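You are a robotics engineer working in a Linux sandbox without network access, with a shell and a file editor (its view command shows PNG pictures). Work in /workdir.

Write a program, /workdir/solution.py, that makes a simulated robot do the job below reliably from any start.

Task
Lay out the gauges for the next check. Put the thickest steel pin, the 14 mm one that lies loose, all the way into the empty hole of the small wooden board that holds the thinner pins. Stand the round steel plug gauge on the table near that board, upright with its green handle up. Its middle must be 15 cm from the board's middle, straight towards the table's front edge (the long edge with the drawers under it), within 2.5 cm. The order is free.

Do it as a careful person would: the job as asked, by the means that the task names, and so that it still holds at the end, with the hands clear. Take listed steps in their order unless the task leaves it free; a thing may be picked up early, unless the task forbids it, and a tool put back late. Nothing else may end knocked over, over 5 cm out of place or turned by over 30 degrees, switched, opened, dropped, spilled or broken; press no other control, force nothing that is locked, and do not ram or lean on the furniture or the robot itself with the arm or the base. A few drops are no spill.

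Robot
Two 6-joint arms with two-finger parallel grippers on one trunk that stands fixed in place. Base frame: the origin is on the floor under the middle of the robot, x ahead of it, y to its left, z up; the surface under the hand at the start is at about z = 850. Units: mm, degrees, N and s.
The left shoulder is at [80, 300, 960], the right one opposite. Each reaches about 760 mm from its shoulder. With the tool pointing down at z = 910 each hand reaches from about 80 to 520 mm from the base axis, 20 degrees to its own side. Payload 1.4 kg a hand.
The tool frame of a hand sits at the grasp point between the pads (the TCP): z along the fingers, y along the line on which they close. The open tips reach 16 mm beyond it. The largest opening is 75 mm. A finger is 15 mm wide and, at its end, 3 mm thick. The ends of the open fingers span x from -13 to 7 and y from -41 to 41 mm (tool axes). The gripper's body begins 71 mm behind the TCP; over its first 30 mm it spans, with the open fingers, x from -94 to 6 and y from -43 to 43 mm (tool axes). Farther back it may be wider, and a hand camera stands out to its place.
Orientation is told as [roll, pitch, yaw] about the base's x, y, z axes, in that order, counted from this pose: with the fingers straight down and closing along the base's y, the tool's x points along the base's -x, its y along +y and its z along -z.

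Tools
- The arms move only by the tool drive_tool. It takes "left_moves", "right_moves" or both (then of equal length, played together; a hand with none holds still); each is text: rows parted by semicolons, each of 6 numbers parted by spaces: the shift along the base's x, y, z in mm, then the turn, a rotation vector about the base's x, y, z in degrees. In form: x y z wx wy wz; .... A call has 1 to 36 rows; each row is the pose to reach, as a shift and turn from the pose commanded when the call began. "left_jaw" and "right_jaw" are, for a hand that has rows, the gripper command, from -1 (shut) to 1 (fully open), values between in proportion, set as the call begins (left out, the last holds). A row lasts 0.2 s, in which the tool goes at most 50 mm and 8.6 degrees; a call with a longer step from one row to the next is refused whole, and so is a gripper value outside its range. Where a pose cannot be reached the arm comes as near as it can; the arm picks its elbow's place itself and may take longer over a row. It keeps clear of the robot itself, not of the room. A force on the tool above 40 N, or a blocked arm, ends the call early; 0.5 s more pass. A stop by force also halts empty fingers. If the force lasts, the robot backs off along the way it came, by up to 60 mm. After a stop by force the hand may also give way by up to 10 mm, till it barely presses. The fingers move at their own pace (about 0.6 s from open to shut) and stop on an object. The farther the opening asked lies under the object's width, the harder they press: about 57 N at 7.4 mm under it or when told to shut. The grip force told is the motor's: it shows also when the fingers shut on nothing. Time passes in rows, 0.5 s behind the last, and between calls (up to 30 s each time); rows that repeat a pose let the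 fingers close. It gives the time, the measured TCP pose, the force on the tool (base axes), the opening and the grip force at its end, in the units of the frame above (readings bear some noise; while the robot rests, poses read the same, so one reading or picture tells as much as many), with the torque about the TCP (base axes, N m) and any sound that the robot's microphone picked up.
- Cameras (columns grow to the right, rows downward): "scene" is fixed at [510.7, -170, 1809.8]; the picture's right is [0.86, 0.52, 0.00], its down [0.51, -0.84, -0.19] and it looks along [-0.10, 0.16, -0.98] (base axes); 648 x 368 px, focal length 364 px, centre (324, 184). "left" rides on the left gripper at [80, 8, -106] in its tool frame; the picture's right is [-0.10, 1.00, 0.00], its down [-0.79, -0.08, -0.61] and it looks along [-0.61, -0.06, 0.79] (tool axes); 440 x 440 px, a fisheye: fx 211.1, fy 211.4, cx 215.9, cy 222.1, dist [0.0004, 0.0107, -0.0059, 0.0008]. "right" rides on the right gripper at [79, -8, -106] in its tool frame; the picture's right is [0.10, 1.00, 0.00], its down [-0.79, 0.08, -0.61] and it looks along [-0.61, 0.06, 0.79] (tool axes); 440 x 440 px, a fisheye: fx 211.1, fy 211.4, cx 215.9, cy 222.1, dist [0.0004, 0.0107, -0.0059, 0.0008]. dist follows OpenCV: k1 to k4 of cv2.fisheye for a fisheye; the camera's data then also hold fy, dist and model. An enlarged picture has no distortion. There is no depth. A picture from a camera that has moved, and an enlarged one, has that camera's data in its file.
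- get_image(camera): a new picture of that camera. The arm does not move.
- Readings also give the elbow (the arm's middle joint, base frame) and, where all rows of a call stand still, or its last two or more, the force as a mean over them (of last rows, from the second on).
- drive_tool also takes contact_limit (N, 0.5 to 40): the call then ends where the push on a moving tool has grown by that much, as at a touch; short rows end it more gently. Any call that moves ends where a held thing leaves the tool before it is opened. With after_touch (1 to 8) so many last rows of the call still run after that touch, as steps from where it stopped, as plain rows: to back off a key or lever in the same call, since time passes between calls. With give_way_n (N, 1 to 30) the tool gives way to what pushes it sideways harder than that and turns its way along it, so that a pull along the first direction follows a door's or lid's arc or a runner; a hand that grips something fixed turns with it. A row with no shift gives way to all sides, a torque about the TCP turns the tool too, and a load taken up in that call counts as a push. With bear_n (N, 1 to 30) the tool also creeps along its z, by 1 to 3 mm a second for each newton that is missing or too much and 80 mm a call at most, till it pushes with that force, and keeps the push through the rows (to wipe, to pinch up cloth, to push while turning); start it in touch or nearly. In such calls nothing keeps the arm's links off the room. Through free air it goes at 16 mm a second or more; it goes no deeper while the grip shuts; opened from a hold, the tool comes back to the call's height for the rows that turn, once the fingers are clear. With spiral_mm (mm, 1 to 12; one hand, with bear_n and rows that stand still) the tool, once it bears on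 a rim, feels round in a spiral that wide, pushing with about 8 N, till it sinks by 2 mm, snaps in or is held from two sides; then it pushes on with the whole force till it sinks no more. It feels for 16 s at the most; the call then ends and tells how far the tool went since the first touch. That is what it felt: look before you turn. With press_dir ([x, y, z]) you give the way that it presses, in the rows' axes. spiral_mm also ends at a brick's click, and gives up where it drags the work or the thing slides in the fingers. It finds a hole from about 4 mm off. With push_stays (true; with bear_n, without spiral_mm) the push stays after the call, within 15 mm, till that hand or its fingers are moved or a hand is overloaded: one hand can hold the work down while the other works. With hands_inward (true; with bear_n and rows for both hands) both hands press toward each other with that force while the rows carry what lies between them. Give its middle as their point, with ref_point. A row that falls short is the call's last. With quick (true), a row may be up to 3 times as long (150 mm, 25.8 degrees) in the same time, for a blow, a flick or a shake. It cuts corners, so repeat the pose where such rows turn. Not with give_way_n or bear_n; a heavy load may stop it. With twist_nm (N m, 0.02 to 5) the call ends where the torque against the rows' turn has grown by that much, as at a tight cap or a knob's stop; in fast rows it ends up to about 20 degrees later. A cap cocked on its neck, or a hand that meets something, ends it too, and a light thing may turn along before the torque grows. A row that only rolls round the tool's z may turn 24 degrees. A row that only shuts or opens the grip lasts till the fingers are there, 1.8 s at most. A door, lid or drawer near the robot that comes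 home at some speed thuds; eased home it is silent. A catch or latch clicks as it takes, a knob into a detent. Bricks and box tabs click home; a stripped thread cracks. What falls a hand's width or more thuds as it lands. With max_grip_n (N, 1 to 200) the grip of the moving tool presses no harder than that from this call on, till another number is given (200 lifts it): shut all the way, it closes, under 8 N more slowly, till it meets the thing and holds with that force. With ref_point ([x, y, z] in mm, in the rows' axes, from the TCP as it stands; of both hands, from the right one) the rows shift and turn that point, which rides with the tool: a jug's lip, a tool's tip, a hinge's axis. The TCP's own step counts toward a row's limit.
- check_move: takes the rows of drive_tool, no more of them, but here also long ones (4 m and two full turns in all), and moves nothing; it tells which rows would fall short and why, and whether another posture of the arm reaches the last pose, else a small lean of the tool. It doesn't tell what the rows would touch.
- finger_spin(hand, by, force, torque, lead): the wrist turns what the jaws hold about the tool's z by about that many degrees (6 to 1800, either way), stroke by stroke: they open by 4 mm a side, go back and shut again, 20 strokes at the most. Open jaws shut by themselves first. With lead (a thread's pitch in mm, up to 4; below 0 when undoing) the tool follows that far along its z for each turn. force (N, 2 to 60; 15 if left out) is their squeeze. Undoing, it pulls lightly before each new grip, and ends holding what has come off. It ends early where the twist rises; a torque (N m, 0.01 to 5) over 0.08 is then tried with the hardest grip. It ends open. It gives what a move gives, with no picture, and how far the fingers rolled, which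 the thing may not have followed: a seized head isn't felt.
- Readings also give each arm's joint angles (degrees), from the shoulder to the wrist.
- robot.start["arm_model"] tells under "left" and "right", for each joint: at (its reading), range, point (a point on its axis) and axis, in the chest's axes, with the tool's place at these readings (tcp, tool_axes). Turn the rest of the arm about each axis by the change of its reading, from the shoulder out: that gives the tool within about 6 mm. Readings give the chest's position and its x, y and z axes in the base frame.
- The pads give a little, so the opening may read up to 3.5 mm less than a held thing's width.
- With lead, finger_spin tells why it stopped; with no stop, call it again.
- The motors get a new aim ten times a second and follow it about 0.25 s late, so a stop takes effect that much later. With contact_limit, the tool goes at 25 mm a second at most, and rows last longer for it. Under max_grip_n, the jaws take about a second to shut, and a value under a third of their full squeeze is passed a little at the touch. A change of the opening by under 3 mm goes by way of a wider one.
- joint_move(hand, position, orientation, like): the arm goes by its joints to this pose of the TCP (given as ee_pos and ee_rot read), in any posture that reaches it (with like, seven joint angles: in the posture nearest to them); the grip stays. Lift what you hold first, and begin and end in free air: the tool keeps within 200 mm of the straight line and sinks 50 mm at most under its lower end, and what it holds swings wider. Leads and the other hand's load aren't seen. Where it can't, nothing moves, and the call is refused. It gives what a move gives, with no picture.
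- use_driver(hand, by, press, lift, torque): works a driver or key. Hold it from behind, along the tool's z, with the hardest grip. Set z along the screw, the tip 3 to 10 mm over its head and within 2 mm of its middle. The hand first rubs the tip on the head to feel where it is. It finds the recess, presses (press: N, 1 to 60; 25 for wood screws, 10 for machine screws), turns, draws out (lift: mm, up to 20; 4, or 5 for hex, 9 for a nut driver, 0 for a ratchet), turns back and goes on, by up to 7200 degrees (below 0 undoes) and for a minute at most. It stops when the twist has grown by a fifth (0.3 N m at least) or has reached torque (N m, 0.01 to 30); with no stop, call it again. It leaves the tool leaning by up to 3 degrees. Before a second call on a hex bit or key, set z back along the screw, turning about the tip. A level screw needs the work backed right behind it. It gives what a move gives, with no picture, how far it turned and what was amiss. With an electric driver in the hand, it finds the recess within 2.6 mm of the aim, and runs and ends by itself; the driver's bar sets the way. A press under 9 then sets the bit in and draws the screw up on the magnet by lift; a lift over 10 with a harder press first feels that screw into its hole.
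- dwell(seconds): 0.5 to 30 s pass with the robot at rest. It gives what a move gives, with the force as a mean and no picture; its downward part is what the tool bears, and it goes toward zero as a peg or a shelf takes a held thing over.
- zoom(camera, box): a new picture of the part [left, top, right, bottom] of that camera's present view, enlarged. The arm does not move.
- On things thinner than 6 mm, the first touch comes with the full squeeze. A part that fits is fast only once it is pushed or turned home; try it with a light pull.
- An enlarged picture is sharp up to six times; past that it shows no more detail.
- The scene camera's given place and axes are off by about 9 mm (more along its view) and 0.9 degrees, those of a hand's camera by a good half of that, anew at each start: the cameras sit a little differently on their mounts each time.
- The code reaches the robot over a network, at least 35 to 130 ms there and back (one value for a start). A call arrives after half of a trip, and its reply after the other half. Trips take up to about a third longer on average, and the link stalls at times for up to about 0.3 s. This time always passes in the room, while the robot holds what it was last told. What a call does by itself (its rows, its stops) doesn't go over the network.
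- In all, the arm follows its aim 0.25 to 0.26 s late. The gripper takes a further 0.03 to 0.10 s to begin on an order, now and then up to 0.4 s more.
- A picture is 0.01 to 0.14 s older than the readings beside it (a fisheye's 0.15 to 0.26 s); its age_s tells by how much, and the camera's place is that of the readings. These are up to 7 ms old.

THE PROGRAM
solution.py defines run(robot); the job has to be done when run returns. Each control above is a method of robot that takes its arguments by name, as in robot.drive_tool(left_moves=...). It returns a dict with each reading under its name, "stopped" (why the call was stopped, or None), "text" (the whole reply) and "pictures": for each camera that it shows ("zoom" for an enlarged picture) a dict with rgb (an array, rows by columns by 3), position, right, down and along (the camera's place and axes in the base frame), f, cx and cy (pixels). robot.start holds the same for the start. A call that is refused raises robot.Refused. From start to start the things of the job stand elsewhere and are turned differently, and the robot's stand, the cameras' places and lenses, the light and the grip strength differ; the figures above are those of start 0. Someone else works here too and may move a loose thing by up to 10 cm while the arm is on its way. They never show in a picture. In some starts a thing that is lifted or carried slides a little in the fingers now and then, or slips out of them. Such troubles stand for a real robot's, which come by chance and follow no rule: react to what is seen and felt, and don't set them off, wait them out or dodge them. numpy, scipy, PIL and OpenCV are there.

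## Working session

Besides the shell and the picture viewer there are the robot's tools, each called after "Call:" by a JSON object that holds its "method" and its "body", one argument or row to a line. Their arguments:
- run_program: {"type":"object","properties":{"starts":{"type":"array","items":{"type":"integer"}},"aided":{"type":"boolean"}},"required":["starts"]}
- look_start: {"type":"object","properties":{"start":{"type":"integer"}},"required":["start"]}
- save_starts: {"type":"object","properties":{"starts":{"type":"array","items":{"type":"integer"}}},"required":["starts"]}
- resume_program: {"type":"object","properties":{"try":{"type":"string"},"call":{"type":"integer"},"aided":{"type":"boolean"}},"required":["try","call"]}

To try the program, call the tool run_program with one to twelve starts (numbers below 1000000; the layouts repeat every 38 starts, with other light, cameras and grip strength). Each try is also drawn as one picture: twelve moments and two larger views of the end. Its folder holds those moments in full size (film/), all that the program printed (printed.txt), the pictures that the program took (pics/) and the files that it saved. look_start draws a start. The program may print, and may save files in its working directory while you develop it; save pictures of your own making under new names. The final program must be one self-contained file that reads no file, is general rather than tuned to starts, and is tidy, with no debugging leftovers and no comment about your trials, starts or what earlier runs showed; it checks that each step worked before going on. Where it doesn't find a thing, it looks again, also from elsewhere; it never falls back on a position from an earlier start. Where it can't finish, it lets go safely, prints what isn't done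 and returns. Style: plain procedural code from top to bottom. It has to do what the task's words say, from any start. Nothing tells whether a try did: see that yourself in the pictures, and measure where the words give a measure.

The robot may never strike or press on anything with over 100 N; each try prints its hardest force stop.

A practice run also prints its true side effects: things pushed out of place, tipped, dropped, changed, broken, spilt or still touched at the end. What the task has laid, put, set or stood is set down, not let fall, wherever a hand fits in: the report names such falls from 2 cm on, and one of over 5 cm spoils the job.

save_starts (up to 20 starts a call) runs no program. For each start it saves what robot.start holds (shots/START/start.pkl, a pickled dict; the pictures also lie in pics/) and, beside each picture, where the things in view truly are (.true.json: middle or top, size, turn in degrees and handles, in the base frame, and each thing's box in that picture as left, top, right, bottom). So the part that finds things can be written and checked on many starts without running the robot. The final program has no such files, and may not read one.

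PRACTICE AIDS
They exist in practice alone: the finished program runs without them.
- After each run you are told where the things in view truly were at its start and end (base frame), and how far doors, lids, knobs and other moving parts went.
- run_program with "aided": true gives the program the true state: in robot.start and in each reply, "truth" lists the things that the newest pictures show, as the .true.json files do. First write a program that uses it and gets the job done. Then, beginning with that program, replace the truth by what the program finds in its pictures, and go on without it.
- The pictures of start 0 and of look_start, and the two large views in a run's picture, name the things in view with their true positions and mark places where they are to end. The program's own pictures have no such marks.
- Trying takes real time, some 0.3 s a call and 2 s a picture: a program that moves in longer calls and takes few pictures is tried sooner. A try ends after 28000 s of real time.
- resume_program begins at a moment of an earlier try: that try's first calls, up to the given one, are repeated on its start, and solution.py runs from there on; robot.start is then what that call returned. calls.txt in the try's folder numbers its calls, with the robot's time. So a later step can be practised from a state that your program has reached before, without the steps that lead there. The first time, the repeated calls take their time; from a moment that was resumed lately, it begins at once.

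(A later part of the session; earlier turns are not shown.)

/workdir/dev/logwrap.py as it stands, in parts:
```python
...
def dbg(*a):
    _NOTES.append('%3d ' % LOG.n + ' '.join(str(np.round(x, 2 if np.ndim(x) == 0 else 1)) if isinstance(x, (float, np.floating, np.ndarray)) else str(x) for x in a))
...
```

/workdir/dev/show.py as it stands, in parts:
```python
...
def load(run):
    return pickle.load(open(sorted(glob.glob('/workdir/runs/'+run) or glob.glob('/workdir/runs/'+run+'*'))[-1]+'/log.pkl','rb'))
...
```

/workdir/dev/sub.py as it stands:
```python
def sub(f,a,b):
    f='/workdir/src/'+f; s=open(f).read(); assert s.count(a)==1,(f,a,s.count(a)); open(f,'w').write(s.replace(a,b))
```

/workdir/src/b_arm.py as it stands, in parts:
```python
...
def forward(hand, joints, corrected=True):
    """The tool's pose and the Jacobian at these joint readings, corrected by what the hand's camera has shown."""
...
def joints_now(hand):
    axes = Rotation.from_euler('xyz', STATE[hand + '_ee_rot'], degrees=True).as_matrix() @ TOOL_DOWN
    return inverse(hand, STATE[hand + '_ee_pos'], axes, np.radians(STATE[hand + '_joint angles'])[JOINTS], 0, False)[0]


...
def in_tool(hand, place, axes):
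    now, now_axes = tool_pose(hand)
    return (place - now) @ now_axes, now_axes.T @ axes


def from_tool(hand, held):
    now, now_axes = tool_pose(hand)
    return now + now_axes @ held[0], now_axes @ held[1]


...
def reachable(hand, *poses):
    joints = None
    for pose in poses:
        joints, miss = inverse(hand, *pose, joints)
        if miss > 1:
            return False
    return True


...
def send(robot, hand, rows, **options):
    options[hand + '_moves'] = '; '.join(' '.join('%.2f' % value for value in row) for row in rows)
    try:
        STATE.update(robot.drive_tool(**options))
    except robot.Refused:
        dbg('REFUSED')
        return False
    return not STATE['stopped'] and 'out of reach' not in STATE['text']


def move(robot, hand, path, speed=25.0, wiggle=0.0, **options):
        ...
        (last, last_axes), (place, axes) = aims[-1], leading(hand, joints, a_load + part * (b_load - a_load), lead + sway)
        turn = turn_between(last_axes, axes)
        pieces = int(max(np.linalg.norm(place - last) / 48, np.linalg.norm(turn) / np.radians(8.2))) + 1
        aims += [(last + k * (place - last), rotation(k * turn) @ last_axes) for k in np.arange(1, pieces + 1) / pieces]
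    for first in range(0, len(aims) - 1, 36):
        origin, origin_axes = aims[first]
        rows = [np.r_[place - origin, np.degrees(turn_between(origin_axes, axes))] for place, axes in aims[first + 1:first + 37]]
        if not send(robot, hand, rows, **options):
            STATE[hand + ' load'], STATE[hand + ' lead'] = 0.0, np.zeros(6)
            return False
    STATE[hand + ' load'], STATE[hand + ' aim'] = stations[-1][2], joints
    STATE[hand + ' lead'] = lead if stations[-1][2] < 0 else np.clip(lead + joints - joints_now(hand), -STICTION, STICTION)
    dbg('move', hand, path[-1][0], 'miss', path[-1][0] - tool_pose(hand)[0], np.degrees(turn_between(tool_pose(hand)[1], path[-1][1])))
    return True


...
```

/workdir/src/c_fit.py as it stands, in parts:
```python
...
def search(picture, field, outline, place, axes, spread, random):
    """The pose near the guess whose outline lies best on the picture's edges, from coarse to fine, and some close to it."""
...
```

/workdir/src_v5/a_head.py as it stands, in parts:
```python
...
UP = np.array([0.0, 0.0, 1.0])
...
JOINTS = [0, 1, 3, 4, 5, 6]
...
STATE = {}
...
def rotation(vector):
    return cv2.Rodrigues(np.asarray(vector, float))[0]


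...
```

```bash
cd /workdir; cat src/f_insert.py; cat dev/build.sh dev/final.py dev/sub.py dev/digest.py
```

```text
# Putting the pin into the hole

def hole_in(board):
    return board[0] + board[1] @ HOLE


def over_hole(held, board, ahead, rise, lean):
    """The right tool's pose with the pin's tip that far beyond and above the hole, its top leaning towards the robot."""
    yaw = bearing('right', hole_in(board))
    tip = hole_in(board) + upright(yaw) @ [ahead, 0, rise]
    return holding(held, attitude(HOLE_PITCH, yaw), tip, upright(yaw) @ [-np.sin(np.radians(lean)), 0, np.cos(np.radians(lean))])


def tip_height(held, board):
    pin, axes = from_tool('right', held)
    dbg('tip-hole', (pin - PIN_HALF * axes[:, 2] - hole_in(board)) @ upright(bearing('right', hole_in(board))), 'lean', np.degrees(axes[:, 2] - UP) @ upright(bearing('right', hole_in(board))), 'held', held[0])
    return (pin - PIN_HALF * axes[:, 2] - hole_in(board))[2]


def see_board(robot, board, outline, shift, tilt):
    """The board's pose as the right hand sees it, with that hand levelled on it, or None."""
    corners = [board[0] + board[1] @ (BOARD_HALF * [x, y, z]) for x in (-1, 1) for y in (-1, 1) for z in (-2, 0)]
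    place, axes, seen = fit(look(robot, 'right', corners, 6 + 2 * shift), outline, *board, [shift] * 3, [tilt, tilt, max(tilt, 2)])
    truth()
    return level('right', place, axes, axes[:, 2], TABLE + 2 * BOARD_HALF[2]) if seen > 0.55 else None


def see_pin(robot, held, outline, shift, turn):
    """The pose in the right tool's frame of the pin between its fingers, or None."""
    pin, axes = from_tool('right', held)
    picture = look(robot, 'right', [pin + PIN_HALF * axes[:, 2], pin - PIN_HALF * axes[:, 2]], 10 + 2 * shift)
    pin, axes, seen = fit(picture, outline, pin, axes, [3, 1.5, shift], [1, turn, 0.01])
    return in_tool('right', pin, axes) if seen > 0.4 else None


def label_down(robot):
    """Whether the right hand's camera shows the label at the lower end of the pin that it holds."""
    place, axes = end_for_end(*from_tool('right', see_pin(robot, grip_for_hole(), pin_outline, 4, 4) or grip_for_hole()))
    contrast = label_contrast(look(robot, 'right', [place, place + PIN_HALF * axes[:, 2]], 18), place, axes)
    dbg('LABEL', 'down', contrast)
    return contrast > 0.08


def hover(robot, held, board, ahead, rise, shift, turn):
    """Hold the pin over the hole and look at both anew; gives their poses, or None."""
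    if move(robot, 'right', [over_hole(held, board, ahead, rise, 8) + (PIN_WEIGHT,)], 20 if rise > 50 else 10) and holds('right', 2 * PIN_RADIUS):
        board, held = see_board(robot, board, board_and_hole_outline, shift, turn), see_pin(robot, held, pin_and_label_outline, 4, 4)
        if board and held:
            tip_height(held, board)
            return held, board
    return None


def seat_pin(robot, held, board):
    """Push the pin home and let go of it; gives how deep it then stands."""
    for beyond, wiggle in ((0, 0.7), (4, 1.2), (8, 1.8)):
        move(robot, 'right', [over_hole(held, board, -3, -HOLE_DEPTH - beyond, 0)], 3, wiggle, **jaws('right', 0))
        tip_height(held, board)
        set_jaws(robot, 'right', 26)
        held = see_pin(robot, held, pin_top_outline, 6, 2) or held
        board = see_board(robot, board, board_outline, 4, 1) or board
        depth = -tip_height(held, board)
        if depth > HOLE_DEPTH - 2.5:
            break
    place, axes = tool_pose('right')
    move(robot, 'right', [(place - 30 * axes[:, 2], axes, 0.0), (place - 50 * axes[:, 2] + 70 * UP, axes)], 10)
    return depth


def insert_pin(robot, things):
    """Bring the pin from the right hand into the hole; gives how deep it stands there, or None if it didn't go in."""
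    held, board, (place, axes) = grip_for_hole(), things['board'], tool_pose('right')
    move(robot, 'right', [(place + max(1085 - place[2], 0) * UP, axes), over_hole(held, board, -70, 140, 8)])
    found = hover(robot, held, board, -40, 85, 16, 4) or hover(robot, held, board, -80, 120, 30, 6)
    checkpoint('hole', found=found, things=things)
    for _ in range(5):
        found = found and hover(robot, *found, 3, 13, 4, 2)
        if not found:
            break
        held, board = found
        hand = swept([over_hole(held, board, 0, 0, 13), over_hole(held, board, 0, -HOLE_DEPTH, 0)], 26)
        if hand[:, 2].min() < TABLE + 3 or plug_clearance(hand + things['board'][0] - board[0], things).min() < 15:
            break
        # The leaning pin is drawn back over the hole, swaying, till its low edge drops in; then it is raised upright.
        move(robot, 'right', [over_hole(held, board, 4, 8, 13), over_hole(held, board, 4, 0, 12), over_hole(held, board, 4, 0, 12) + (-0.7,)], 5)
        gap = np.clip(tip_height(held, board) - 1, 0, 8)
        if gap:
            move(robot, 'right', [over_hole(held, board, 4, -gap, 12)], 2)
            tip_height(held, board)
        move(robot, 'right', [over_hole(held, board, -6, -1 - gap, 6)], 0.6, 1.5)
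        tip_height(held, board)
        move(robot, 'right', [over_hole(held, board, -4, -7 - gap, 0)], 2, 0.7)
        held = holds('right', 2 * PIN_RADIUS) and see_pin(robot, held, pin_top_outline, 2, 2)
        if held and tip_height(held, board) < -3:
            return seat_pin(robot, held, board)
        move(robot, 'right', [over_hole(*found, 0, 0, 0) + (PIN_WEIGHT,), over_hole(*found, 0, 25, 4)], 6)
    return None


# The job

def place_pin(robot, things):
    """Take the loose pin to the hole; gives how deep it stands there, or None if it is loose again."""
    grip = plan_pin_grip(things)
    dbg('grip', grip)
    held = grip and pick_pin(robot, things, *grip)
    if not held:
        return None
    hand, (free_end, *_) = grip
    if hand == 'left' and free_end == 1 and hand_over(robot, things, held):
        hand, held = 'right', grip_for_hole()
        if STATE['pin turns'] < 2 and label_down(robot):
            STATE['pin turns'], held = STATE['pin turns'] + 1, end_for_end(*held)
        else:
            depth = insert_pin(robot, things)
            if depth is not None:
                return depth
    for _ in range(3):
        if holds(hand, 2 * PIN_RADIUS):
            lay_pin(robot, things, hand, held)
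    return None


def plug_spot(things):
    """Where the plug gauge is to stand next: at its goal, or aside while it would keep the hand from the pin there."""
    goal, plug = plug_goal(things), things['plug']
    if 'pin' not in things:
        return goal
    spots = goal, goal + 240 * np.cross(UP, things['out'])
    if any(distance(plug, spot) < PLUG_SLACK for spot in spots) and plan_pin_grip(things):
        return plug
    for spot in spots:
        if distance(plug, spot) > PLUG_SLACK and pin_clearance(spot, things) > DISC_RADIUS + 10 and plan_pin_grip({**things, 'plug': spot}):
            return spot
    return plug


def run(robot):
    STATE.clear()
    STATE.update(robot.start, **{'lenses': robot.start['pictures'], 'label side': -upright(0)[:, 0], 'pin turns': 0})
    for hand in ('left', 'right'):
        STATE.update({hand + ' load': 0.0, hand + ' lead': np.zeros(6), hand + ' error': np.zeros((2, 3))})
        calibrate(robot, hand)
    depth, plug_placed = None, False
    for rounds_left in range(23, -1, -1):
        things = find_things(robot, depth is None and rounds_left > 3)
        plug_placed = things and distance(things['plug'], plug_goal(things)) < PLUG_SLACK
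        if not things or not rounds_left or (plug_placed and 'pin' not in things):
            break
        spot = plug_spot(things)
        dbg('ROUND', rounds_left, 'plug off', things['plug'] - plug_goal(things), 'spot', spot)
        if distance(things['plug'], spot) >= PLUG_SLACK:
            move_plug(robot, things, spot)
        else:
            depth = place_pin(robot, things)
    dbg('END', depth, things and things['plug'] - plug_goal(things))
    if depth is None or depth < HOLE_DEPTH - 2.5:
        print('Not done: the 14 mm pin is not all the way in its hole.')
    if not plug_placed:
        print('Not done: the plug gauge does not stand 15 cm in front of the board.')
#!/bin/bash
# build.sh [extra.py] : development build with logging
cd /workdir; cat src/[a-f]_*.py $1 dev/logwrap.py > solution.py; python3 -m py_compile solution.py && wc -l solution.py
# final.py : src without the debugging lines -> solution.py
import glob,re,py_compile
text=''.join(open(f).read() for f in sorted(glob.glob('/workdir/src/[a-f]_*.py')))
lines=[l for l in text.split('\n') if not re.match(r'\s*(dbg|truth|note_fit|checkpoint)\(',l) and not l.endswith('# DEV')]
open('/workdir/solution.py','w').write('\n'.join(lines).rstrip()+'\n'); py_compile.compile('/workdir/solution.py',doraise=True); print(len(lines),'lines, longest',max(map(len,lines)))
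def sub(f,a,b):
    f='/workdir/src/'+f; s=open(f).read(); assert s.count(a)==1,(f,a,s.count(a)); open(f,'w').write(s.replace(a,b))
# digest.py runs : one short paragraph a run
import sys,glob,pickle,re,numpy as np,collections
np.set_printoptions(precision=1,suppress=True,linewidth=200)
for d in sorted(sum((glob.glob('/workdir/runs/'+r) for r in sys.argv[1].split(',')),[]),key=lambda d:(d.split('/')[-1][:3],int(d.split('start')[-1]))):
    F=pickle.load(open(d+'/fits.pkl','rb')); N=open(d+'/notes.txt').read().split('\n'); S=collections.defaultdict(list)
    for f in F: S[f['caller'][:7]+':'+f['name'][:-8]].append(f['seen'])
    print('==',d.split('/')[-1],' '.join('%s %d-%d'%(k,100*min(v),100*max(v)) for k,v in S.items()))
    ev=[]
    for l in N:
        w=l.split()
        if len(w)<2: continue
        if w[1]=='ROUND': ev.append('R%s%s'%(w[0],re.sub(r'\.\d*','',re.search(r'\[.*?\]',l).group()).replace('  ',' ')))
        if w[1]=='grip': ev.append('grip'+re.sub(r'array|\s','',l[l.index('grip')+4:]))
        if w[1] in('STOPPED','REACH','SOUND','REFUSED','LAY'): ev.append('!!'+l[:95].strip())
        if w[1]=='offset': ev.append('o%.0f'%np.linalg.norm(np.array(re.search(r'\[(.*?)\]',l).group(1).split(),float)))
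        if w[1]=='tip-hole': ev.append('t'+','.join('%.0f'%float(x) for x in re.search(r'\[(.*?)\]',l).group(1).split())); held=l[l.index('held'):]
        if w[1]=='LABEL': ev.append('L'+' '.join(w[2:4] if w[2]=='down' else w[2:3]))
        if w[1]=='TRUE' and ' pin ' in l: tilt=re.search(r'pin \[.*?\] yaw \S+ tilt (\d+)',l).group(1)
        if w[1]=='END': ev.append(l[4:]+' '+globals().get('held','')+' TILT '+globals().get('tilt',''))
        if 'Error' in l: ev.append('!!'+l)
    t=' '.join(ev); print('   ',t if len(t)<1100 else t[:800]+' ... '+t[-250:])
```

```bash
cd /workdir; diff src_v5/b_arm.py src/b_arm.py; cat dev/t39.py; echo -----; cat dev/t40.py; echo ----; cat dev/logwrap.py
```

```text
10c10
<     model, (offsets, shift) = STATE['arm_model'][hand], STATE[hand + ' error'] if corrected else (0, 0)
---
>     model, (offsets, shift) = STATE['arm_model'][hand], STATE[hand + ' error'] * corrected
13c13
<     for angle, index in zip(joints + offsets, JOINTS):
---
>     for angle, index in zip(joints, JOINTS):
21c21,22
<     return place, axes @ np.array(model['tool_axes']).T, np.vstack([np.cross(directions, place - points).T, directions.T])
---
>     axes = rotation(offsets @ directions[3:]) @ axes @ np.array(model['tool_axes']).T
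>     return place, axes, np.vstack([np.cross(directions, place - points).T, directions.T])
63c64,68
<     """Correct the wrist's readings so that a thing the hand sees stands level at its known height or place; gives the thing's pose."""
---
>     """Correct the hand's readings so that a thing it sees stands level at its known height or place.
> 
>     The correction is a turn about each wrist axis and a shift. Gives the thing's pose, or None if the correction is
>     too large to believe, in which case it is dropped.
>     """
67c72
<         offsets[3:] += np.linalg.pinv(forward(hand, joints_now(hand))[2][3:5, 3:]) @ tilt[:2]
---
>         offsets += np.linalg.pinv(forward(hand, joints_now(hand))[2][3:5, 3:]) @ tilt[:2]
70c75,79
<     dbg('level', hand, shift, np.degrees(offsets[3:]))
---
>     dbg('level', hand, shift, np.degrees(offsets))
>     if abs(shift[2]) > 25 or np.linalg.norm(offsets) > np.radians(14):
>         dbg('STOPPED', 'implausible level')
>         STATE[hand + ' error'] = np.zeros((2, 3))
>         return None
# collect observations: (run, hand, joints, thing place / up / x in the tool frame, truth)
import glob,pickle,sys,cv2,numpy as np
exec(''.join(open(f).read() for f in sorted(glob.glob('/workdir/src/[a-f]_*.py')))+'\ndef dbg(*a):pass\ndef note_fit(*a):pass\n')
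OUT={}
for d in sorted(glob.glob('/workdir/runs/0[23]*')):
    try: F=pickle.load(open(d+'/fits.pkl','rb')); L=pickle.load(open(d+'/log.pkl','rb'))
    except Exception: continue
    if 'arm_model' not in L[0]['r']: continue
    by={e['n']:e for e in L}; STATE.clear(); STATE.update(L[0]['r']); corr={}
    for h in('left','right'): STATE[h+' error']=np.zeros((2,3))
    cal=[f for f in F if f['caller']=='calibrate']
    for h,f in zip(('left','right'),cal): corr[h]=-(f['best'][0]-f['guess'][0])@f['guess'][1]
    for f in F:
        kind={'pick_pin':'pin','move_plug':'plug','see_board':'board'}.get(f['caller'])
        if not kind or f['seen']<0.7: continue
        e=by[f['n']]; hand=e['kw']['camera']; p=e['r']['pictures']['zoom']; STATE.update({k:v for k,v in by[f['n']-1]['r'].items() if k!='pictures'})
        t=[t for t in e['r'].get('truth') or [] if (kind=='pin' and t['name']=='pin gauge' and t['size'][0]==14) or (kind=='plug' and t['name']=='plug gauge') or (kind=='board' and t['name']=='pin gauge block')]
        if not t: continue
        t=t[0]; q=joints_now(hand); P,A=forward(hand,q)[:2]
        if kind=='pin' and (f['shift'][0]<4 or (f['name']=='pin_outline' and abs(abs(t['yaw'])-90)>1)): continue
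        Au=np.array([f['view'][k] for k in('right','down','along')]).T; Ar=np.array([p[k] for k in('right','down','along')]).T
        M=A.T@Ar@Au.T; place=(p['position']-P)@A+corr[hand]+M@(f['best'][0]-f['view']['position']); axes=M@f['best'][1]
        true=np.array(t['centre'],float)+{'pin':0,'plug':-62,'board':15}[kind]*UP
        if kind=='pin':
            z=upright(t['yaw']+90)[:,0]; dirs=[(axes[:,2],z*np.sign(z@A@axes[:,2]))]
        elif kind=='plug': dirs=[(axes[:,2],UP)]
        else: dirs=[(axes[:,2],UP),(axes[:,0],upright(t['yaw']+90)[:,0])]
        OUT.setdefault((d[14:],hand),dict(start={k:L[0]['r'][k] for k in('arm_model','chest axes','chest position')},obs=[]))['obs'].append(dict(n=f['n'],kind=kind,q=q,place=place,true=true,dirs=dirs,shift=f['shift'][0]))
pickle.dump(OUT,open('/tmp/obs.pkl','wb')); print(len(OUT))
-----
import glob,pickle,sys,cv2,numpy as np
from scipy.optimize import least_squares
exec(''.join(open(f).read() for f in sorted(glob.glob('/workdir/src/[a-f]_*.py')))+'\ndef dbg(*a):pass\ndef note_fit(*a):pass\n')
np.set_printoptions(precision=1,suppress=True,linewidth=200)
O=pickle.load(open('/tmp/obs.pkl','rb')); seen=set()
for (run,hand),D in sorted(O.items(),key=lambda kv:(kv[0][1],-len({o['kind'] for o in kv[1]['obs']}),kv[0][0])):
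    if (run[4:],hand) in seen or len(D['obs'])<3: continue
    seen.add((run[4:],hand)); STATE.update(D['start']); STATE[hand+' error']=np.zeros((2,3))
    def res(x):
        r=[]
        for o in D['obs'][:24]:
            P,A,_=forward(hand,o['q']+np.radians(x[:6])); r+=list((P+A@o['place']+x[6:]-o['true'])/2)
            for a,b in o['dirs']: r+=list(np.degrees(np.cross(A@a,b))/0.6)
        return np.r_[r,x[:6]/6,x[6:]/8]
    s=least_squares(res,np.zeros(9),loss='soft_l1'); q0=np.radians(np.array(STATE['arm_model'][hand]['at'])[JOINTS])
    P0,A0,_=forward(hand,q0); P1,A1,_=forward(hand,q0+np.radians(s.x[:6]))
    print(hand[0],run.ljust(14),len(D['obs']),''.join(sorted({o['kind'][:2] for o in D['obs']})),'dq',s.x[:6],'sh',s.x[6:],'rms %.1f'%np.sqrt(np.mean(s.fun[:-9]**2)),'at start',P1+s.x[6:]-P0,np.degrees(turn_between(A0,A1)))
----


# ---- development logging ----
import pickle as _pk, sys as _sys
_NOTES = []; _FITS = []
def dbg(*a):
    _NOTES.append('%3d ' % LOG.n + ' '.join(str(np.round(x, 2 if np.ndim(x) == 0 else 1)) if isinstance(x, (float, np.floating, np.ndarray)) else str(x) for x in a))
def note_fit(picture, outline, place, axes, best):
    px = []
    for P, A in ((place, axes), best[:2]):
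        px.append(project(picture, outline((picture['position'] - P) @ A)[:, :3] @ A.T + P))
    f = _sys._getframe(1).f_locals
    _FITS.append(dict(n=LOG.last_pic, name=outline.__name__, px=px, seen=best[2], guess=(place, axes), best=best, shift=f['shift'], turn=f['turn'], bg=f['background'] is not None,
                      view={k: picture[k] for k in ('position', 'right', 'down', 'along')}, caller=_sys._getframe(2).f_code.co_name))
    dbg('fit', outline.__name__[:-8], best[0], 'd', (best[0] - place) @ axes, np.degrees(turn_between(axes, best[1])) @ axes, 'seen', best[2])
class _Log:
    def __init__(s, robot):
        s._r = robot; s.start = robot.start; s.Refused = robot.Refused; s.log = []; s.n = 0; s.truth = {}; s.last_pic = 0
        s._add('start', {}, robot.start)
    def _add(s, name, kw, r):
        f = _sys._getframe(2); st = []
        while f and len(st) < 8:
            st.append(f.f_code.co_name); f = f.f_back
        e = {k: v for k, v in r.items() if k not in ('pictures',)}
        e['pictures'] = {c: {a: (b if a != 'rgb' else cv2.imencode('.png', b[..., ::-1])[1]) for a, b in p.items()} for c, p in r.get('pictures', {}).items()}
        if e['pictures']: s.last_pic = s.n
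        s.log.append(dict(n=s.n, name=name, kw=kw, r=e, stack=st, tag=None))
        for t in r.get('truth') or []: s.truth[t['name'], str(t.get('size'))] = dict(t, n=s.n)
        for l in r['text'].split('\n'):
            if 'out of reach' in l: dbg('REACH', l[:150])
            if 'sound' in l.lower() or 'heard' in l.lower(): dbg('SOUND', l[:150])
        if r.get('stopped') and name != 'start': dbg('STOPPED', r['stopped'][:150])
    def __getattr__(s, name):
        fn = getattr(s._r, name)
        def call(**kw):
            s.n += 1
            r = fn(**kw); s._add(name, kw, r); return r
        return call
def truth():
    out = []
    for t in LOG.truth.values():
        n = {'pin gauge': 'pin' if t.get('size', [0])[0] == 14 else None, 'plug gauge': 'plug', 'pin gauge block': 'board'}.get(t['name'])
        if n and t['n'] == LOG.last_pic: out.append('%s %s yaw %s tilt %s' % (n, t['centre'], t['yaw'], t['tilt']))
    if out: dbg('TRUE', '; '.join(out))
def checkpoint(name, **kw):
    dbg('CHECKPOINT', name); _pk.dump((LOG.n, {k: v for k, v in STATE.items() if k != 'pictures'}, kw), open('cp_%s.pkl' % name, 'wb'))
_run = globals().get('experiment') or run
def run(robot):
    np.set_printoptions(precision=2, suppress=True, linewidth=200)
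    L = _Log(robot); globals()['LOG'] = L; del _NOTES[:]; del _FITS[:]
    try:
        _run(L)
    except Exception:
        import traceback
        _NOTES.append(traceback.format_exc()); print(traceback.format_exc()[-300:])
    finally:
        _pk.dump(L.log, open('log.pkl', 'wb')); _pk.dump(_FITS, open('fits.pkl', 'wb')); open('notes.txt', 'w').write('\n'.join(_NOTES) + '\n')
```

```bash
cd /workdir; grep -n "STOPPED\|ROUND\|grip\|LAY\|SOUND" runs/033_start2071/notes.txt | cut -c1-260
```

```text
11: 11 ROUND 23 plug off [  53.1 -161.8    3.3] spot [430.8  25.9 850. ]
32: 30 ROUND 22 plug off [-2.1  0.5  2.8] spot [428.4  26.4 852.8]
33: 30 grip ('left', (1, -1, 8, 30))
45: 43 STOPPED stopped in row 3 (left hand): the held thing left the tool; the commanded pose is now the measured one
57: 53 ROUND 21 plug off [-2.2  0.5  2.7] spot [ 429.5 -214.1  850. ]
68: 64 STOPPED stopped in row 17 (right hand): the held thing left the tool; the commanded pose is now the measured one
78: 72 ROUND 20 plug off [ -2.4 -71.5   2.3] spot [430.6  23.9 850. ]
89: 83 STOPPED stopped in row 14 (right hand): the held thing left the tool; the commanded pose is now the measured one
99: 91 ROUND 19 plug off [  0.2 -69.    2.2] spot [430.8  25.9 850. ]
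120:110 ROUND 18 plug off [-1.8  4.4  2.8] spot [428.9  30.3 852.8]
121:110 grip ('left', (-1, 1, 15, -30))
132:122 STOPPED stopped in row 9 (left hand): the held thing left the tool; the commanded pose is now the measured one
145:133 ROUND 17 plug off [-1.9  4.4  2.7] spot [ 429.8 -214.1  850. ]
156:144 STOPPED stopped in row 14 (right hand): the held thing left the tool; the commanded pose is now the measured one
166:152 ROUND 16 plug off [0.1 6.  2.7] spot [430.8  29.9 852.7]
167:152 grip ('left', (-1, 1, 8, -10))
187:171 ROUND 15 plug off [0.  4.1 2.7] spot [430.8  30.  852.7]
188:171 grip ('left', (-1, 1, 8, -10))
208:190 ROUND 14 plug off [0.2 4.1 2.8] spot [430.8  30.  852.8]
209:190 grip ('left', (-1, 1, 15, 0))
219:201 STOPPED stopped in row 1 (left hand): the force on the tool passed its limit at 40 N (the readings are from after the stop); the commanded pose is now the mea
229:208 ROUND 13 plug off [11.8 -2.8  2.1] spot [430.8  25.9 850. ]
250:227 ROUND 12 plug off [-5.  -1.8  2.4] spot [425.7  24.1 852.4]
251:227 grip ('left', (1, -1, 8, 10))
271:246 ROUND 11 plug off [-4.9 -1.8  2.5] spot [425.6  24.1 852.5]
272:246 grip ('left', (1, -1, 8, 0))
```

```bash
cd /workdir; sed -n 160,272p runs/033_start2071/notes.txt | cut -c1-230; cat runs/033_start2071/printed.txt | tail -5
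```

```text
148 TRUE pin [417.0, 88.0, 857.0] yaw 92.0 tilt 90; plug [435.0, 34.0, 912.0] yaw 150.0 tilt 0
149 fit board_and_hole [580.7  25.3 881.6] d [-1.3 -4.7  1.6] [-0.3  0.2  0.3] seen 0.78
150 fit plug [430.8  29.9 852.7] d [-2.2 -0.9  2.7] [-0.6  0.3 -0. ] seen 0.7
151 fit pin [415.   85.9 857. ] d [ 0.1 -0.  -1. ] [ 0.  -7.7  0. ] seen 0.83
152 LABEL -0.46 [-1. -0.  0.]
152 SURVEY scene board [580.7   25.26 881.65] plug [430.83  29.94 852.66] edge [276.    25.26 850.  ] out [-1.   -0.01 -0.  ] pin [414.99  85.88 856.95]
152 ROUND 16 plug off [0.1 6.  2.7] spot [430.8  29.9 852.7]
152 grip ('left', (-1, 1, 8, -10))
153 move left [ 338.2  117.5 1036.3] miss [-1.  -1.1 -0.3] [-0.1 -0.3  0.2]
154 move left [389.6  86.5 946.3] miss [1.6 1.7 0.5] [-0.3 -0.9  0. ]
156 fit pin_and_label [419.9  85.1 855.7] d [ 1.  -1.3 -4.8] [ 0.9  3.1 -0. ] seen 0.96
156 level left [ 0.   0.  -2.5] [-1.7  0.1 -1.1]
157 move left [393.   84.2 894.4] miss [-1.   1.9  3.4] [ 0.3 -0.2 -0.3]
159 fit pin_and_label [418.1  85.9 857.1] d [-1.   0.1  0.2] [ 0.1  0.  -0. ] seen 0.9
159 level left [ 0.   0.  -2.6] [-1.6  0.1 -1.1]
160 move left [392.7  85.2 866.4] miss [-0.9  0.1 -0.6] [-0.   0.1 -0.4]
162 fit pin_and_label [418.7  88.3 856.5] d [-2.3 -0.5 -0.9] [-0.1  0.2 -0. ] seen 0.85
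163 jaws left 12.9
164 move left [392.8  87.4 900.7] miss [-3.   0.3  2.1] [ 0.  -0.  -0.4]
165 jaws left 33.8
166 move left [ 300.  370. 1090.] miss [-0.6  0.3  0.3] [ 0.2  0.4 -0. ]
167 TRUE pin [418.0, 89.0, 857.0] yaw 93.0 tilt 90; plug [435.0, 34.0, 912.0] yaw 150.0 tilt 0
168 fit board_and_hole [580.8  25.2 881.6] d [-1.2 -4.8  1.6] [-0.3  0.2  0.3] seen 0.82
169 fit plug [430.8  30.  852.7] d [-2.3 -0.8  2.7] [-0.6  0.3 -0. ] seen 0.68
170 fit pin [415.8  87.  856.9] d [-0.6 -0.1 -2.3] [ 0.1 -6.8  0. ] seen 0.87
171 LABEL -0.42 [-1.  -0.1  0. ]
171 SURVEY scene board [580.76  25.24 881.62] plug [430.79  29.98 852.67] edge [276.    25.24 850.  ] out [-1.  0. -0.] pin [415.84  86.98 856.94]
171 ROUND 15 plug off [0.  4.1 2.7] spot [430.8  30.  852.7]
171 grip ('left', (-1, 1, 8, -10))
172 move left [ 339.   118.  1036.3] miss [-0.6 -0.4  0.8] [-0.1  0.6 -0. ]
173 move left [390.4  87.2 946.3] miss [-0.4  1.6 -0.5] [0.2 0.  0.2]
175 fit pin_and_label [419.1  85.5 856.8] d [ 1.7 -0.1 -3.2] [-0.1  3.1 -0. ] seen 0.94
175 level left [ 0.   0.  -2.4] [-1.7  0.1 -1.1]
176 move left [393.9  84.3 894.4] miss [ 0.5  1.8 -0.3] [ 0.5 -0.3  0.2]
178 fit pin_and_label [419.2  87.2 857.1] d [-1.7  0.1 -0.1] [ 0.  -0.1 -0. ] seen 0.91
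178 level left [ 0.   0.  -2.5] [-1.6  0.1 -1.1]
179 move left [393.8  86.  866.4] miss [-0.4 -0.5 -0.9] [-0.1 -0.  -0.2]
181 fit pin_and_label [419.7  89.2 856.7] d [-2.  -0.3 -0.7] [-0.1  0.1 -0. ] seen 0.82
182 jaws left 12.9
183 move left [393.9  87.4 901.5] miss [-1.7  0.4 -0.2] [-0.2 -0.  -0.3]
184 jaws left 33.8
185 move left [ 300.  370. 1090.] miss [ 1.2  0.6 -1. ] [ 0.   0.3 -0.3]
186 TRUE pin [418.0, 90.0, 857.0] yaw 92.0 tilt 90; plug [435.0, 34.0, 912.0] yaw 150.0 tilt 0
187 fit board_and_hole [580.6  25.2 881.9] d [-1.4 -4.8  1.9] [-0.3  0.1  0.3] seen 0.78
188 fit plug [430.8  30.  852.8] d [-2.2 -0.9  2.8] [-0.6  0.3 -0. ] seen 0.7
189 fit pin [415.5  88.  856.9] d [ 0.5 -0.1 -2.5] [ 0.1 -7.3  0. ] seen 0.86
190 LABEL -0.62 [-1. -0.  0.]
190 SURVEY scene board [580.56  25.23 881.93] plug [430.77  29.97 852.85] edge [276.    25.23 850.  ] out [-1.  0. -0.] pin [415.47  88.05 856.94]
190 ROUND 14 plug off [0.2 4.1 2.8] spot [430.8  30.  852.8]
190 grip ('left', (-1, 1, 15, 0))
191 move left [ 337.4  117.5 1036.7] miss [-1.2 -2.1 -1.6] [-0.5  0.5  0.2]
192 move left [388.9  86.8 946.7] miss [0.1 1.5 0.3] [-0.1 -0.  -0.2]
194 fit pin_and_label [420.3  87.8 856.8] d [ 0.5 -0.2 -4.8] [ 0.4  3.5 -0. ] seen 0.92
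194 level left [ 0.   0.  -2.1] [-1.4 -0.2 -1.1]
195 move left [393.2  84.8 894.7] miss [  0.3   2.3 -14.3] [1.3 0.6 0.4]
197 fit pin_and_label [419.6  88.8 856.4] d [-1.2 -0.6  0. ] [-0.  -0.1  0. ] seen 0.86
197 level left [ 0.   0.  -1.5] [-1.4 -0.2 -1.1]
198 move left [393.1  86.  866.7] miss [-38.2  23.6 -36.8] [ 7.2 10.1 -1.5]
200 fit pin_and_label [415.6  87.2 854.4] d [ 1.2 -2.6  4.1] [-0.6 -0.5 -0. ] seen 0.85
201 STOPPED stopped in row 1 (left hand): the force on the tool passed its limit at 40 N (the readings are from after the stop); the commanded pose is now the mea
201 jaws left 6.1
202 jaws left 34.2
203 move left [ 300.  370. 1090.] miss [-36.9  24.1 -34. ] [ 5.4 10.5  1.2]
204 TRUE pin [418.0, 90.0, 857.0] yaw 92.0 tilt 90; plug [446.0, 27.0, 912.0] yaw 138.0 tilt 0
205 fit board_and_hole [580.8  25.2 881.5] d [-1.2 -4.8  1.5] [-0.3  0.2  0.3] seen 0.81
206 fit plug [442.6  23.1 852.1] d [-2.9  0.9  2.1] [-0.5  0.3  0. ] seen 0.6
207 fit pin [415.3  87.9 857.4] d [ 4.3  0.4 -2. ] [ 0.  -7.2  0. ] seen 0.85
208 LABEL -0.63 [-1. -0.  0.]
208 SURVEY scene board [580.79  25.25 881.55] plug [442.62  23.14 852.15] edge [276.    25.25 850.  ] out [-1.  0. -0.] pin [415.32  87.88 857.4 ]
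208 ROUND 13 plug off [11.8 -2.8  2.1] spot [430.8  25.9 850. ]
209 move right [ 385.3  -25.3 1034.1] miss [-0.4  0.4  2.5] [ 0.1 -0.1  0.1]
211 fit plug [444.1  31.6 848.5] d [ 1.5  8.5 -3.7] [ 0.1 -0.4  0. ] seen 0.81
211 level right [ 0.  0. -3.] [ 1.4 -2.6  3.3]
212 move right [414.2   6.6 980. ] miss [0.7 1.  3.3] [ 0.4 -0.3  0.1]
214 fit plug [444.3  30.9 851.7] d [ 1.4 -0.6  1.7] [-0.1  0.2 -0. ] seen 0.73
214 level right [ 0.   0.  -4.8] [ 1.2 -2.6  3.3]
215 move right [444.8  31.1 952. ] miss [-1.5 -0.7 -0.6] [-0.2  0.3  0. ]
217 fit plug [447.9  28.3 850.3] d [ 3.1 -2.8  0.3] [-0.2  0.2 -0. ] seen 0.67
217 level right [ 0.   0.  -5.1] [ 0.9 -2.6  3.3]
218 jaws right 20.9
219 move right [436.4  31.4 952. ] miss [ 3.4 -3.2 -2. ] [-0.3  0.1 -0.6]
220 jaws right 74.9
221 move right [398.3   2.6 989.2] miss [ 1.7 -1.4  2.7] [ 0.2 -0.2 -0.2]
222 move right [ 300. -370. 1090.] miss [ 0.7 -0.5  0.4] [-0.2 -0.2 -0.4]
223 TRUE pin [418.0, 90.0, 857.0] yaw 92.0 tilt 90; plug [430.0, 28.0, 912.0] yaw 148.0 tilt 0
224 fit board_and_hole [580.7  25.2 881.6] d [-1.3 -4.8  1.6] [-0.3  0.2  0.3] seen 0.78
225 fit plug [425.7  24.1 852.4] d [-2.6  0.8  2.4] [-0.6  0.3  0. ] seen 0.66
226 fit pin [415.4  88.  857.2] d [ 2.4  0.2 -2.2] [ 0.1 -7.3  0. ] seen 0.86
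227 LABEL -0.68 [-1. -0.  0.]
227 SURVEY scene board [580.7   25.24 881.64] plug [425.66  24.12 852.35] edge [276.    25.24 850.  ] out [-1.  0. -0.] pin [415.39  87.98 857.15]
227 ROUND 12 plug off [-5.  -1.8  2.4] spot [425.7  24.1 852.4]
227 grip ('left', (1, -1, 8, 10))
228 move left [ 386.4  121.4 1036.5] miss [-2.5  0.5 -1.9] [0.3 0.9 0.2]
229 move left [438.   90.7 946.5] miss [-2.1 -0.4 -1.4] [0.2 0.  0. ]
231 fit pin_and_label [418.9  84.  858. ] d [ 4.1  0.8 -3.3] [-0.4  3.   0. ] seen 0.93
231 level left [ 0.   0.  -2.3] [-1.7  0.  -1.2]
232 move left [441.9  88.  894.4] miss [-1.9  2.5 -1.6] [0.3 0.3 0.2]
234 fit pin_and_label [418.9  84.8 856.9] d [-0.7 -0.1  0.5] [0. 0. 0.] seen 0.93
234 level left [ 0.   0.  -2.2] [-1.7  0.  -1.2]
235 move left [441.3  88.7 866.4] miss [-0.1  0.3 -1.3] [ 0.1 -0.1 -0.3]
237 fit pin_and_label [419.5  87.2 856.6] d [-2.3 -0.4 -0.8] [-0.1  0.2  0. ] seen 0.86
238 jaws left 12.9
239 move left [440.5  93.7 900.9] miss [-0.5 -0.5  3.5] [-0.1 -0.3 -0.2]
240 jaws left 33.8
241 move left [ 300.  370. 1090.] miss [ 0.9  2.2 -0.6] [-0.   0.1 -0.1]
242 TRUE pin [431.0, 85.0, 857.0] yaw 100.0 tilt 90; plug [430.0, 28.0, 912.0] yaw 148.0 tilt 0
243 fit board_and_hole [580.5  25.2 882. ] d [-1.5 -4.8  2. ] [-0.3  0.1  0.3] seen 0.78
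244 fit plug [425.6  24.1 852.5] d [ 0.2 -3.   2.5] [-0.6  0.3  0. ] seen 0.67
245 fit pin [429.   83.1 857.3] d [-2.4  0.3 -3.4] [ 0.   0.8 -0. ] seen 0.83
246 LABEL -0.47 [-1.  -0.2  0. ]
246 SURVEY scene board [580.55  25.24 881.95] plug [425.63  24.12 852.48] edge [276.    25.24 850.  ] out [-1.  0. -0.] pin [429.05  83.06 857.32]
246 ROUND 11 plug off [-4.9 -1.8  2.5] spot [425.6  24.1 852.5]
246 grip ('left', (1, -1, 8, 0))
```

```bash
cd /workdir; cat > /tmp/l.py <<'E'
import pickle,sys,numpy as np
L=pickle.load(open(sys.argv[1]+'/log.pkl','rb'))
for e in L:
    if e['n'] in map(int,sys.argv[2].split(',')):
        r=e['r']; print(e['n'],e['name'],{k:(v if not isinstance(v,str) else len(v.split(';'))) for k,v in e['kw'].items()}, 't',r.get('time'),'L',r.get('left_ee_pos'),r.get('left_ee_rot'),r.get('left_ft_force'),r.get('left_finger_gap'),r.get('left_grip_force'),r.get('stopped'))
E
python3 /tmp/l.py runs/033_start2071 42,43,121,122,163,164,182,183,194,195,198,201,202,203,238,239; ls runs/033_start2071 runs/033_start2071/pics | head -80; cat dev/fits.py
```

```text
42 drive_tool {'left_moves': 9} t 67.1 L [408.3, 154.1, 902.6] [-30.1, -4.3, 9.3] [0.1, -0.7, -2.5] 14.1 0.0 None
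43 drive_tool {'left_moves': 36} t 68.2 L [411.5, 153.9, 906.4] [-30.4, -4.5, 9.3] [2.8, -0.3, -0.1] 0.0 38.4 stopped in row 3 (left hand): the held thing left the tool; the commanded pose is now the measured one
121 drive_tool {'left_jaw': -1.0, 'left_moves': 1} t 184.3 L [391.6, 88.1, 871.3] [-30.3, -9.5, 13.6] [-2.8, 1.5, 5.7] 12.9 49.6 None
122 drive_tool {'left_moves': 9} t 186.9 L [396.3, 88.1, 906.0] [-30.3, -10.0, 13.9] [-1.7, 0.3, -2.2] 0.0 38.7 stopped in row 9 (left hand): the held thing left the tool; the commanded pose is now the measured one
163 drive_tool {'left_jaw': -1.0, 'left_moves': 1} t 244.1 L [392.8, 87.4, 868.3] [-8.6, -6.5, 8.1] [0.6, -0.2, 4.3] 12.9 49.8 None
164 drive_tool {'left_moves': 9} t 246.6 L [395.8, 87.1, 901.2] [-8.6, -6.5, 8.5] [-0.5, 0.2, -3.5] 0.0 38.7 None
182 drive_tool {'left_jaw': -1.0, 'left_moves': 1} t 273.5 L [393.9, 87.4, 869.0] [-8.8, -6.3, 8.9] [0.3, -0.5, 4.2] 12.9 49.7 None
183 drive_tool {'left_moves': 9} t 276.0 L [395.6, 87.0, 904.2] [-8.6, -6.3, 9.2] [-0.2, 0.0, -2.1] 0.0 38.9 None
194 zoom {'camera': 1, 'box': [167, 89, 269, 239]} t None L None None None None None None
195 drive_tool {'left_moves': 14} t 296.9 L [392.9, 82.5, 911.1] [-0.7, -14.5, 7.0] [-0.5, -1.3, 8.5] 33.8 0.1 None
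198 drive_tool {'left_moves': 12} t 301.6 L [431.3, 62.4, 905.0] [-8.4, -22.9, 11.4] [-3.2, 2.7, 16.4] 33.8 0.0 None
201 drive_tool {'left_jaw': -1.0, 'left_moves': 1} t 304.3 L [427.2, 68.6, 885.3] [-6.7, -20.6, 11.9] [0.6, -0.3, -1.1] 6.1 0.0 stopped in row 1 (left hand): the force on the tool passed its limit at 40 N (the readings are from after the stop); the commanded pose is now the measured one
202 drive_tool {'left_jaw': -0.09333333333333338, 'left_moves': 1} t 305.3 L [424.8, 78.4, 884.9] [-3.8, -20.8, 11.2] [1.8, 0.3, -1.1] 34.2 0.1 None
203 drive_tool {'left_moves': 31} t 312.2 L [336.9, 345.9, 1125.5] [-11.3, -41.8, 21.9] [1.3, -0.8, 1.7] 34.2 0.1 None
238 drive_tool {'left_jaw': -1.0, 'left_moves': 1} t 364.1 L [440.5, 93.7, 868.1] [-8.2, -6.0, 8.7] [3.2, -0.6, 6.6] 12.9 49.9 None
239 drive_tool {'left_moves': 9} t 366.6 L [441.0, 94.2, 899.6] [-8.0, -5.7, 8.9] [-0.9, 0.5, -2.6] 0.0 37.0 None
runs/033_start2071:
calls.txt
cp_hole.pkl
film
film.png
fits.pkl
log.pkl
notes.txt
pics
printed.txt
solution.py

runs/033_start2071/pics:
000_left.json
000_left.png
000_right.json
000_right.png
000_scene.json
000_scene.png
002_zoom.json
002_zoom.png
004_zoom.json
004_zoom.png
009_scene.json
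009_scene.png
010_zoom.json
010_zoom.png
011_zoom.json
011_zoom.png
012_zoom.json
012_zoom.png
013_zoom.json
013_zoom.png
017_zoom.json
017_zoom.png
021_zoom.json
021_zoom.png
024_zoom.json
024_zoom.png
033_scene.json
033_scene.png
034_zoom.json
034_zoom.png
035_zoom.json
035_zoom.png
036_zoom.json
036_zoom.png
037_zoom.json
037_zoom.png
042_zoom.json
042_zoom.png
046_zoom.json
046_zoom.png
050_zoom.json
050_zoom.png
057_scene.json
057_scene.png
058_zoom.json
058_zoom.png
059_zoom.json
059_zoom.png
060_zoom.json
060_zoom.png
061_zoom.json
061_zoom.png
062_zoom.json
062_zoom.png
063_zoom.json
063_zoom.png
064_zoom.json
064_zoom.png
065_zoom.json
065_zoom.png
069_zoom.json
069_zoom.png
073_zoom.json
073_zoom.png
076_zoom.json
076_zoom.png
084_scene.json
import sys; from show import *
run=sys.argv[1]; sel=sys.argv[2]; cols=int(sys.argv[3]) if len(sys.argv)>3 else 4; s=float(sys.argv[4]) if len(sys.argv)>4 else 1
ims=[]
for run in run.split(','):
    L=load(run); F=pickle.load(open('/workdir/runs/'+run+'/fits.pkl','rb'))
    for e,c,p in pics(L):
        fs=[f for f in F if f['n']==e['n']]; n=e['n']; name=' '.join(f['name'] for f in fs); stack=e['stack']; seen=min([f['seen'] for f in fs] or [1]); cam=e['kw'].get('camera',c)
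        if not eval(sel): continue
        im=cv2.resize((255*(p['rgb']/255.)**.75).astype('u1'),None,fx=s,fy=s,interpolation=cv2.INTER_CUBIC if s>1 else cv2.INTER_AREA)
        for f in fs:
            for px,col,st in zip(f['px'],[(0,120,255),(255,0,0)],(3,1)):
                for u,v in np.clip(px[::st],-99,2000): cv2.circle(im,(int(((u+.5)*s-.5)*16),int(((v+.5)*s-.5)*16)),14,col,-1,cv2.LINE_AA,4)
        ims.append((im,'%s:%d '%(run[9:],n)+' '.join('%.2f'%f['seen'] for f in fs)))
sheet(ims[:24],cols); print(len(ims))
```

```bash
cd /workdir; cat > dev/t41.py <<'E'
# slips of the pin by grip style
import glob,pickle,re,collections
S=collections.defaultdict(list)
for d in sorted(glob.glob('/workdir/runs/0[123]*')):
    try: L=pickle.load(open(d+'/log.pkl','rb')); N=open(d+'/notes.txt').read().split('\n')
    except Exception: continue
    grips=[(int(l.split()[0]),l[l.index('grip')+5:]) for l in N if len(l.split())>1 and l.split()[1]=='grip']
    plugslip=sum('held thing left' in (e['r'].get('stopped') or '') and 'move_plug' in e['stack'] for e in L)
    plugn=sum(e['name']=='drive_tool' and 'move_plug' in e['stack'] and e['kw'].get('right_jaw')==-1 for e in L)
    out=[]
    for i,e in enumerate(L):
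        if e['name']=='drive_tool' and 'pick_pin' in e['stack'] and -1 in(e['kw'].get('left_jaw'),e['kw'].get('right_jaw')) and i+1<len(L):
            h='left' if 'left_jaw' in e['kw'] else 'right'; g=[g for n,g in grips if n<=e['n']]
            if not g: continue
            m=re.search(r'\(([-\d, ]+)\)',g[-1]); 
            if not m: continue
            st=tuple(map(int,m.group(1).split(',')))
            if len(st)<4: continue
            ok=abs(L[i+1]['r'][h+'_finger_gap']-13)<3; g0=e['r'][h+'_finger_gap']
            out.append('%s:%s'%(st[2:],'ok' if ok else 'SLIP' if abs(g0-13)<3 else 'miss%.0f'%g0)); S[abs(st[3])].append((ok,plugslip>0))
    if any('ok' not in o for o in out) or plugslip: print(d[14:],'plug %d/%d'%(plugslip,plugn),' '.join(out).replace(', ',','))
for k in sorted(S): print(k,'calm',sum(o for o,p in S[k] if not p),'/',sum(1 for o,p in S[k] if not p),'troubled',sum(o for o,p in S[k] if p),'/',sum(1 for o,p in S[k] if p))
E
python3 dev/t41.py; cd dev; python3 fits.py 033_start2071 "n in (194,197,200,162)" 4 0.8
```

```text
018_start15 plug 1/2 
018_start16 plug 1/2 
018_start8 plug 1/2 
021_start20 plug 1/3 
021_start23 plug 1/4 
024_start4 plug 1/2 
024_start9 plug 2/3 
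027_start7 plug 3/4 (8,0):SLIP (8,0):ok
028_start0 plug 0/1 (8,0):SLIP (8,0):SLIP (8,0):ok (30,0):ok
028_start20 plug 1/2 (8,0):ok (8,0):ok (8,0):ok (8,0):ok (8,0):ok (8,0):ok (8,0):miss0
029_start20 plug 1/2 (8,0):SLIP (8,0):ok (8,0):ok (8,0):ok (8,0):ok (22,0):ok (15,10):ok (8,0):ok (8,0):ok
029_start25 plug 2/3 (8,0):ok (8,0):SLIP (8,0):ok
029_start3 plug 2/2 (8,0):ok (15,0):SLIP (15,0):ok (15,0):ok (15,0):SLIP
030_start0 plug 1/2 (8,0):ok (30,0):ok
030_start20 plug 1/2 (8,0):ok (8,0):ok
031_start2003 plug 1/2 (8,0):ok (15,0):ok
031_start2035 plug 1/2 (8,0):ok
032_start20 plug 2/3 (8,0):ok (8,0):ok (8,0):ok (8,0):SLIP (8,0):ok
032_start2035 plug 0/1 (8,0):SLIP (8,0):ok
032_start2052 plug 1/2 (8,0):ok (30,0):ok (22,10):ok (15,0):ok
033_start2060 plug 0/1 (8,30):miss0 (15,-30):ok (8,0):ok
033_start2071 plug 3/6 (8,30):ok (15,-30):SLIP (8,-10):SLIP (8,-10):SLIP (15,0):miss6 (8,10):SLIP (8,0):ok
0 calm 41 / 44 troubled 34 / 42
10 calm 0 / 0 troubled 2 / 5
30 calm 1 / 2 troubled 1 / 2
4
```

View /workdir/pics/a.png

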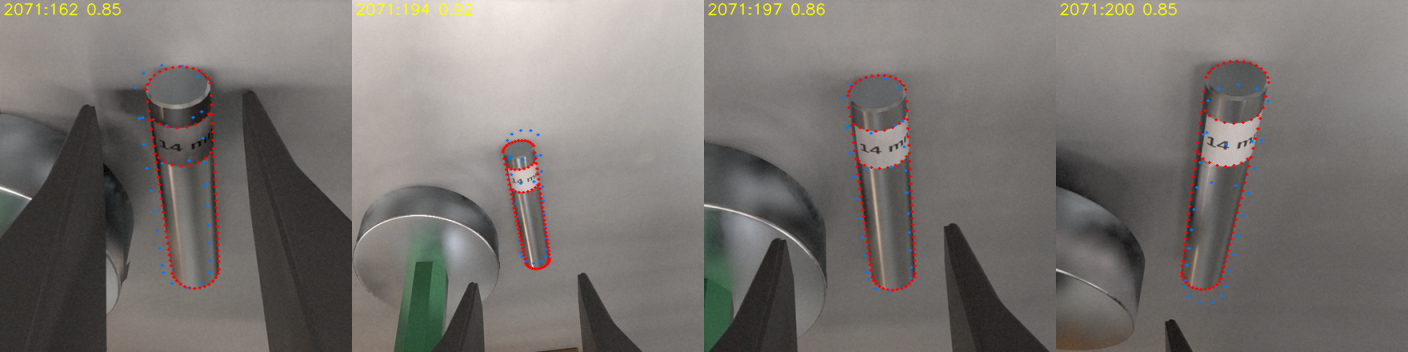

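```bash
cd /workdir; cp -r src src_v6; cd dev; cat > /tmp/e.py <<'E'
from sub import sub
sub('b_arm.py',"""    for angle, index in zip(joints, JOINTS):""","""    for angle, index in zip(joints + np.r_[0, 0, 0, offsets], JOINTS):""")
sub('b_arm.py',"""    axes = rotation(offsets @ directions[3:]) @ axes @ np.array(model['tool_axes']).T
    return place, axes, np.vstack(""","""    return place, axes @ np.array(model['tool_axes']).T, np.vstack(""")
sub('b_arm.py',"""    The correction is a turn about each wrist axis and a shift. Gives the thing's pose, or None if the correction is
    too large to believe, in which case it is dropped.
    \"\"\"
    seen, up, (offsets, shift) = in_tool(hand, place, axes), up @ axes, STATE[hand + ' error']
    for _ in range(3):
        tilt = np.cross(from_tool(hand, seen)[1] @ up, UP)
        offsets += np.linalg.pinv(forward(hand, joints_now(hand))[2][3:5, 3:]) @ tilt[:2]
    place = from_tool(hand, seen)[0]
    shift += known - place if np.ndim(known) else (known - place[2]) * UP
    dbg('level', hand, shift, np.degrees(offsets))
    if abs(shift[2]) > 25 or np.linalg.norm(offsets) > np.radians(14):
""","""    The correction is an offset of each wrist joint, which leaves the tool in its place in the posture of the start, and
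    a shift. Gives the thing's pose, or None if the correction is too large to believe, in which case it is dropped.
    \"\"\"
    seen, up, (offsets, shift) = in_tool(hand, place, axes), up @ axes, STATE[hand + ' error']
    plain = np.radians(STATE['arm_model'][hand]['at'])[JOINTS]
    anchor = forward(hand, plain)[0]
    for _ in range(3):
        tilt = np.cross(from_tool(hand, seen)[1] @ up, UP)
        offsets += np.linalg.pinv(forward(hand, joints_now(hand))[2][3:5, 3:]) @ tilt[:2]
    shift += anchor - forward(hand, plain)[0]
    place = from_tool(hand, seen)[0]
    shift += known - place if np.ndim(known) else (known - place[2]) * UP
    dbg('level', hand, forward(hand, plain)[0] - forward(hand, plain, False)[0], np.degrees(offsets))
    if abs(forward(hand, plain)[0] - forward(hand, plain, False)[0])[2] > 30 or np.linalg.norm(offsets) > np.radians(18):
""")
# a stop resets the bookkeeping in send
sub('b_arm.py',"""    return not STATE['stopped'] and 'out of reach' not in STATE['text']
""","""    if STATE['stopped'] or 'out of reach' in STATE['text']:
        STATE[hand + ' load'], STATE[hand + ' lead'] = 0.0, np.zeros(6)
        return False
    return True
""")
sub('b_arm.py',"""            STATE[hand + ' load'], STATE[hand + ' lead'] = 0.0, np.zeros(6)
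            return False
    STATE[hand + ' load'], STATE[hand + ' aim']""","""            return False
    STATE[hand + ' load'], STATE[hand + ' aim']""")
E
python3 /tmp/e.py 2>&1 || PYTHONPATH=. python3 /tmp/e.py; cat x8.py; grep -h "move " ../runs/03[01]*/notes.txt | python3 -c "
import sys,re,numpy as np
v=[np.linalg.norm(np.array(re.search(r'miss \[(.*?)\]',l).group(1).split(),float)) for l in sys.stdin if 'miss' in l]
print(len(v),np.percentile(v,[50,90,97,99,100]))"
```

```text
Traceback (most recent call last):
  File "/tmp/e.py", line 1, in <module>
    from sub import sub
ModuleNotFoundError: No module named 'sub'

def experiment(robot):
    g = globals(); real = plan_pin_grip; done = []
    def pg(things, *a):
        r = real(things, *a)
        if r and _sys._getframe(1).f_code.co_name == 'place_pin' and len(done) < 2:
            for lean in (30, -30)[::1 if int(robot.start['left_ee_pos'][0] * 10) % 2 else -1]:
                style = r[1][:3] + (lean,); path = [pin_grip(things['pin'], style, rise) for rise in (-10, 80)]
                if room(path, 34, things) > 5 and reachable('left', *path):
                    done.append(1); return r[0], style
        return r
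    g.update(plan_pin_grip=pg)
    _main(robot)
_main = run
382 [ 2.50699003  6.22591329 12.78441508 17.01611761 29.15904662]
```

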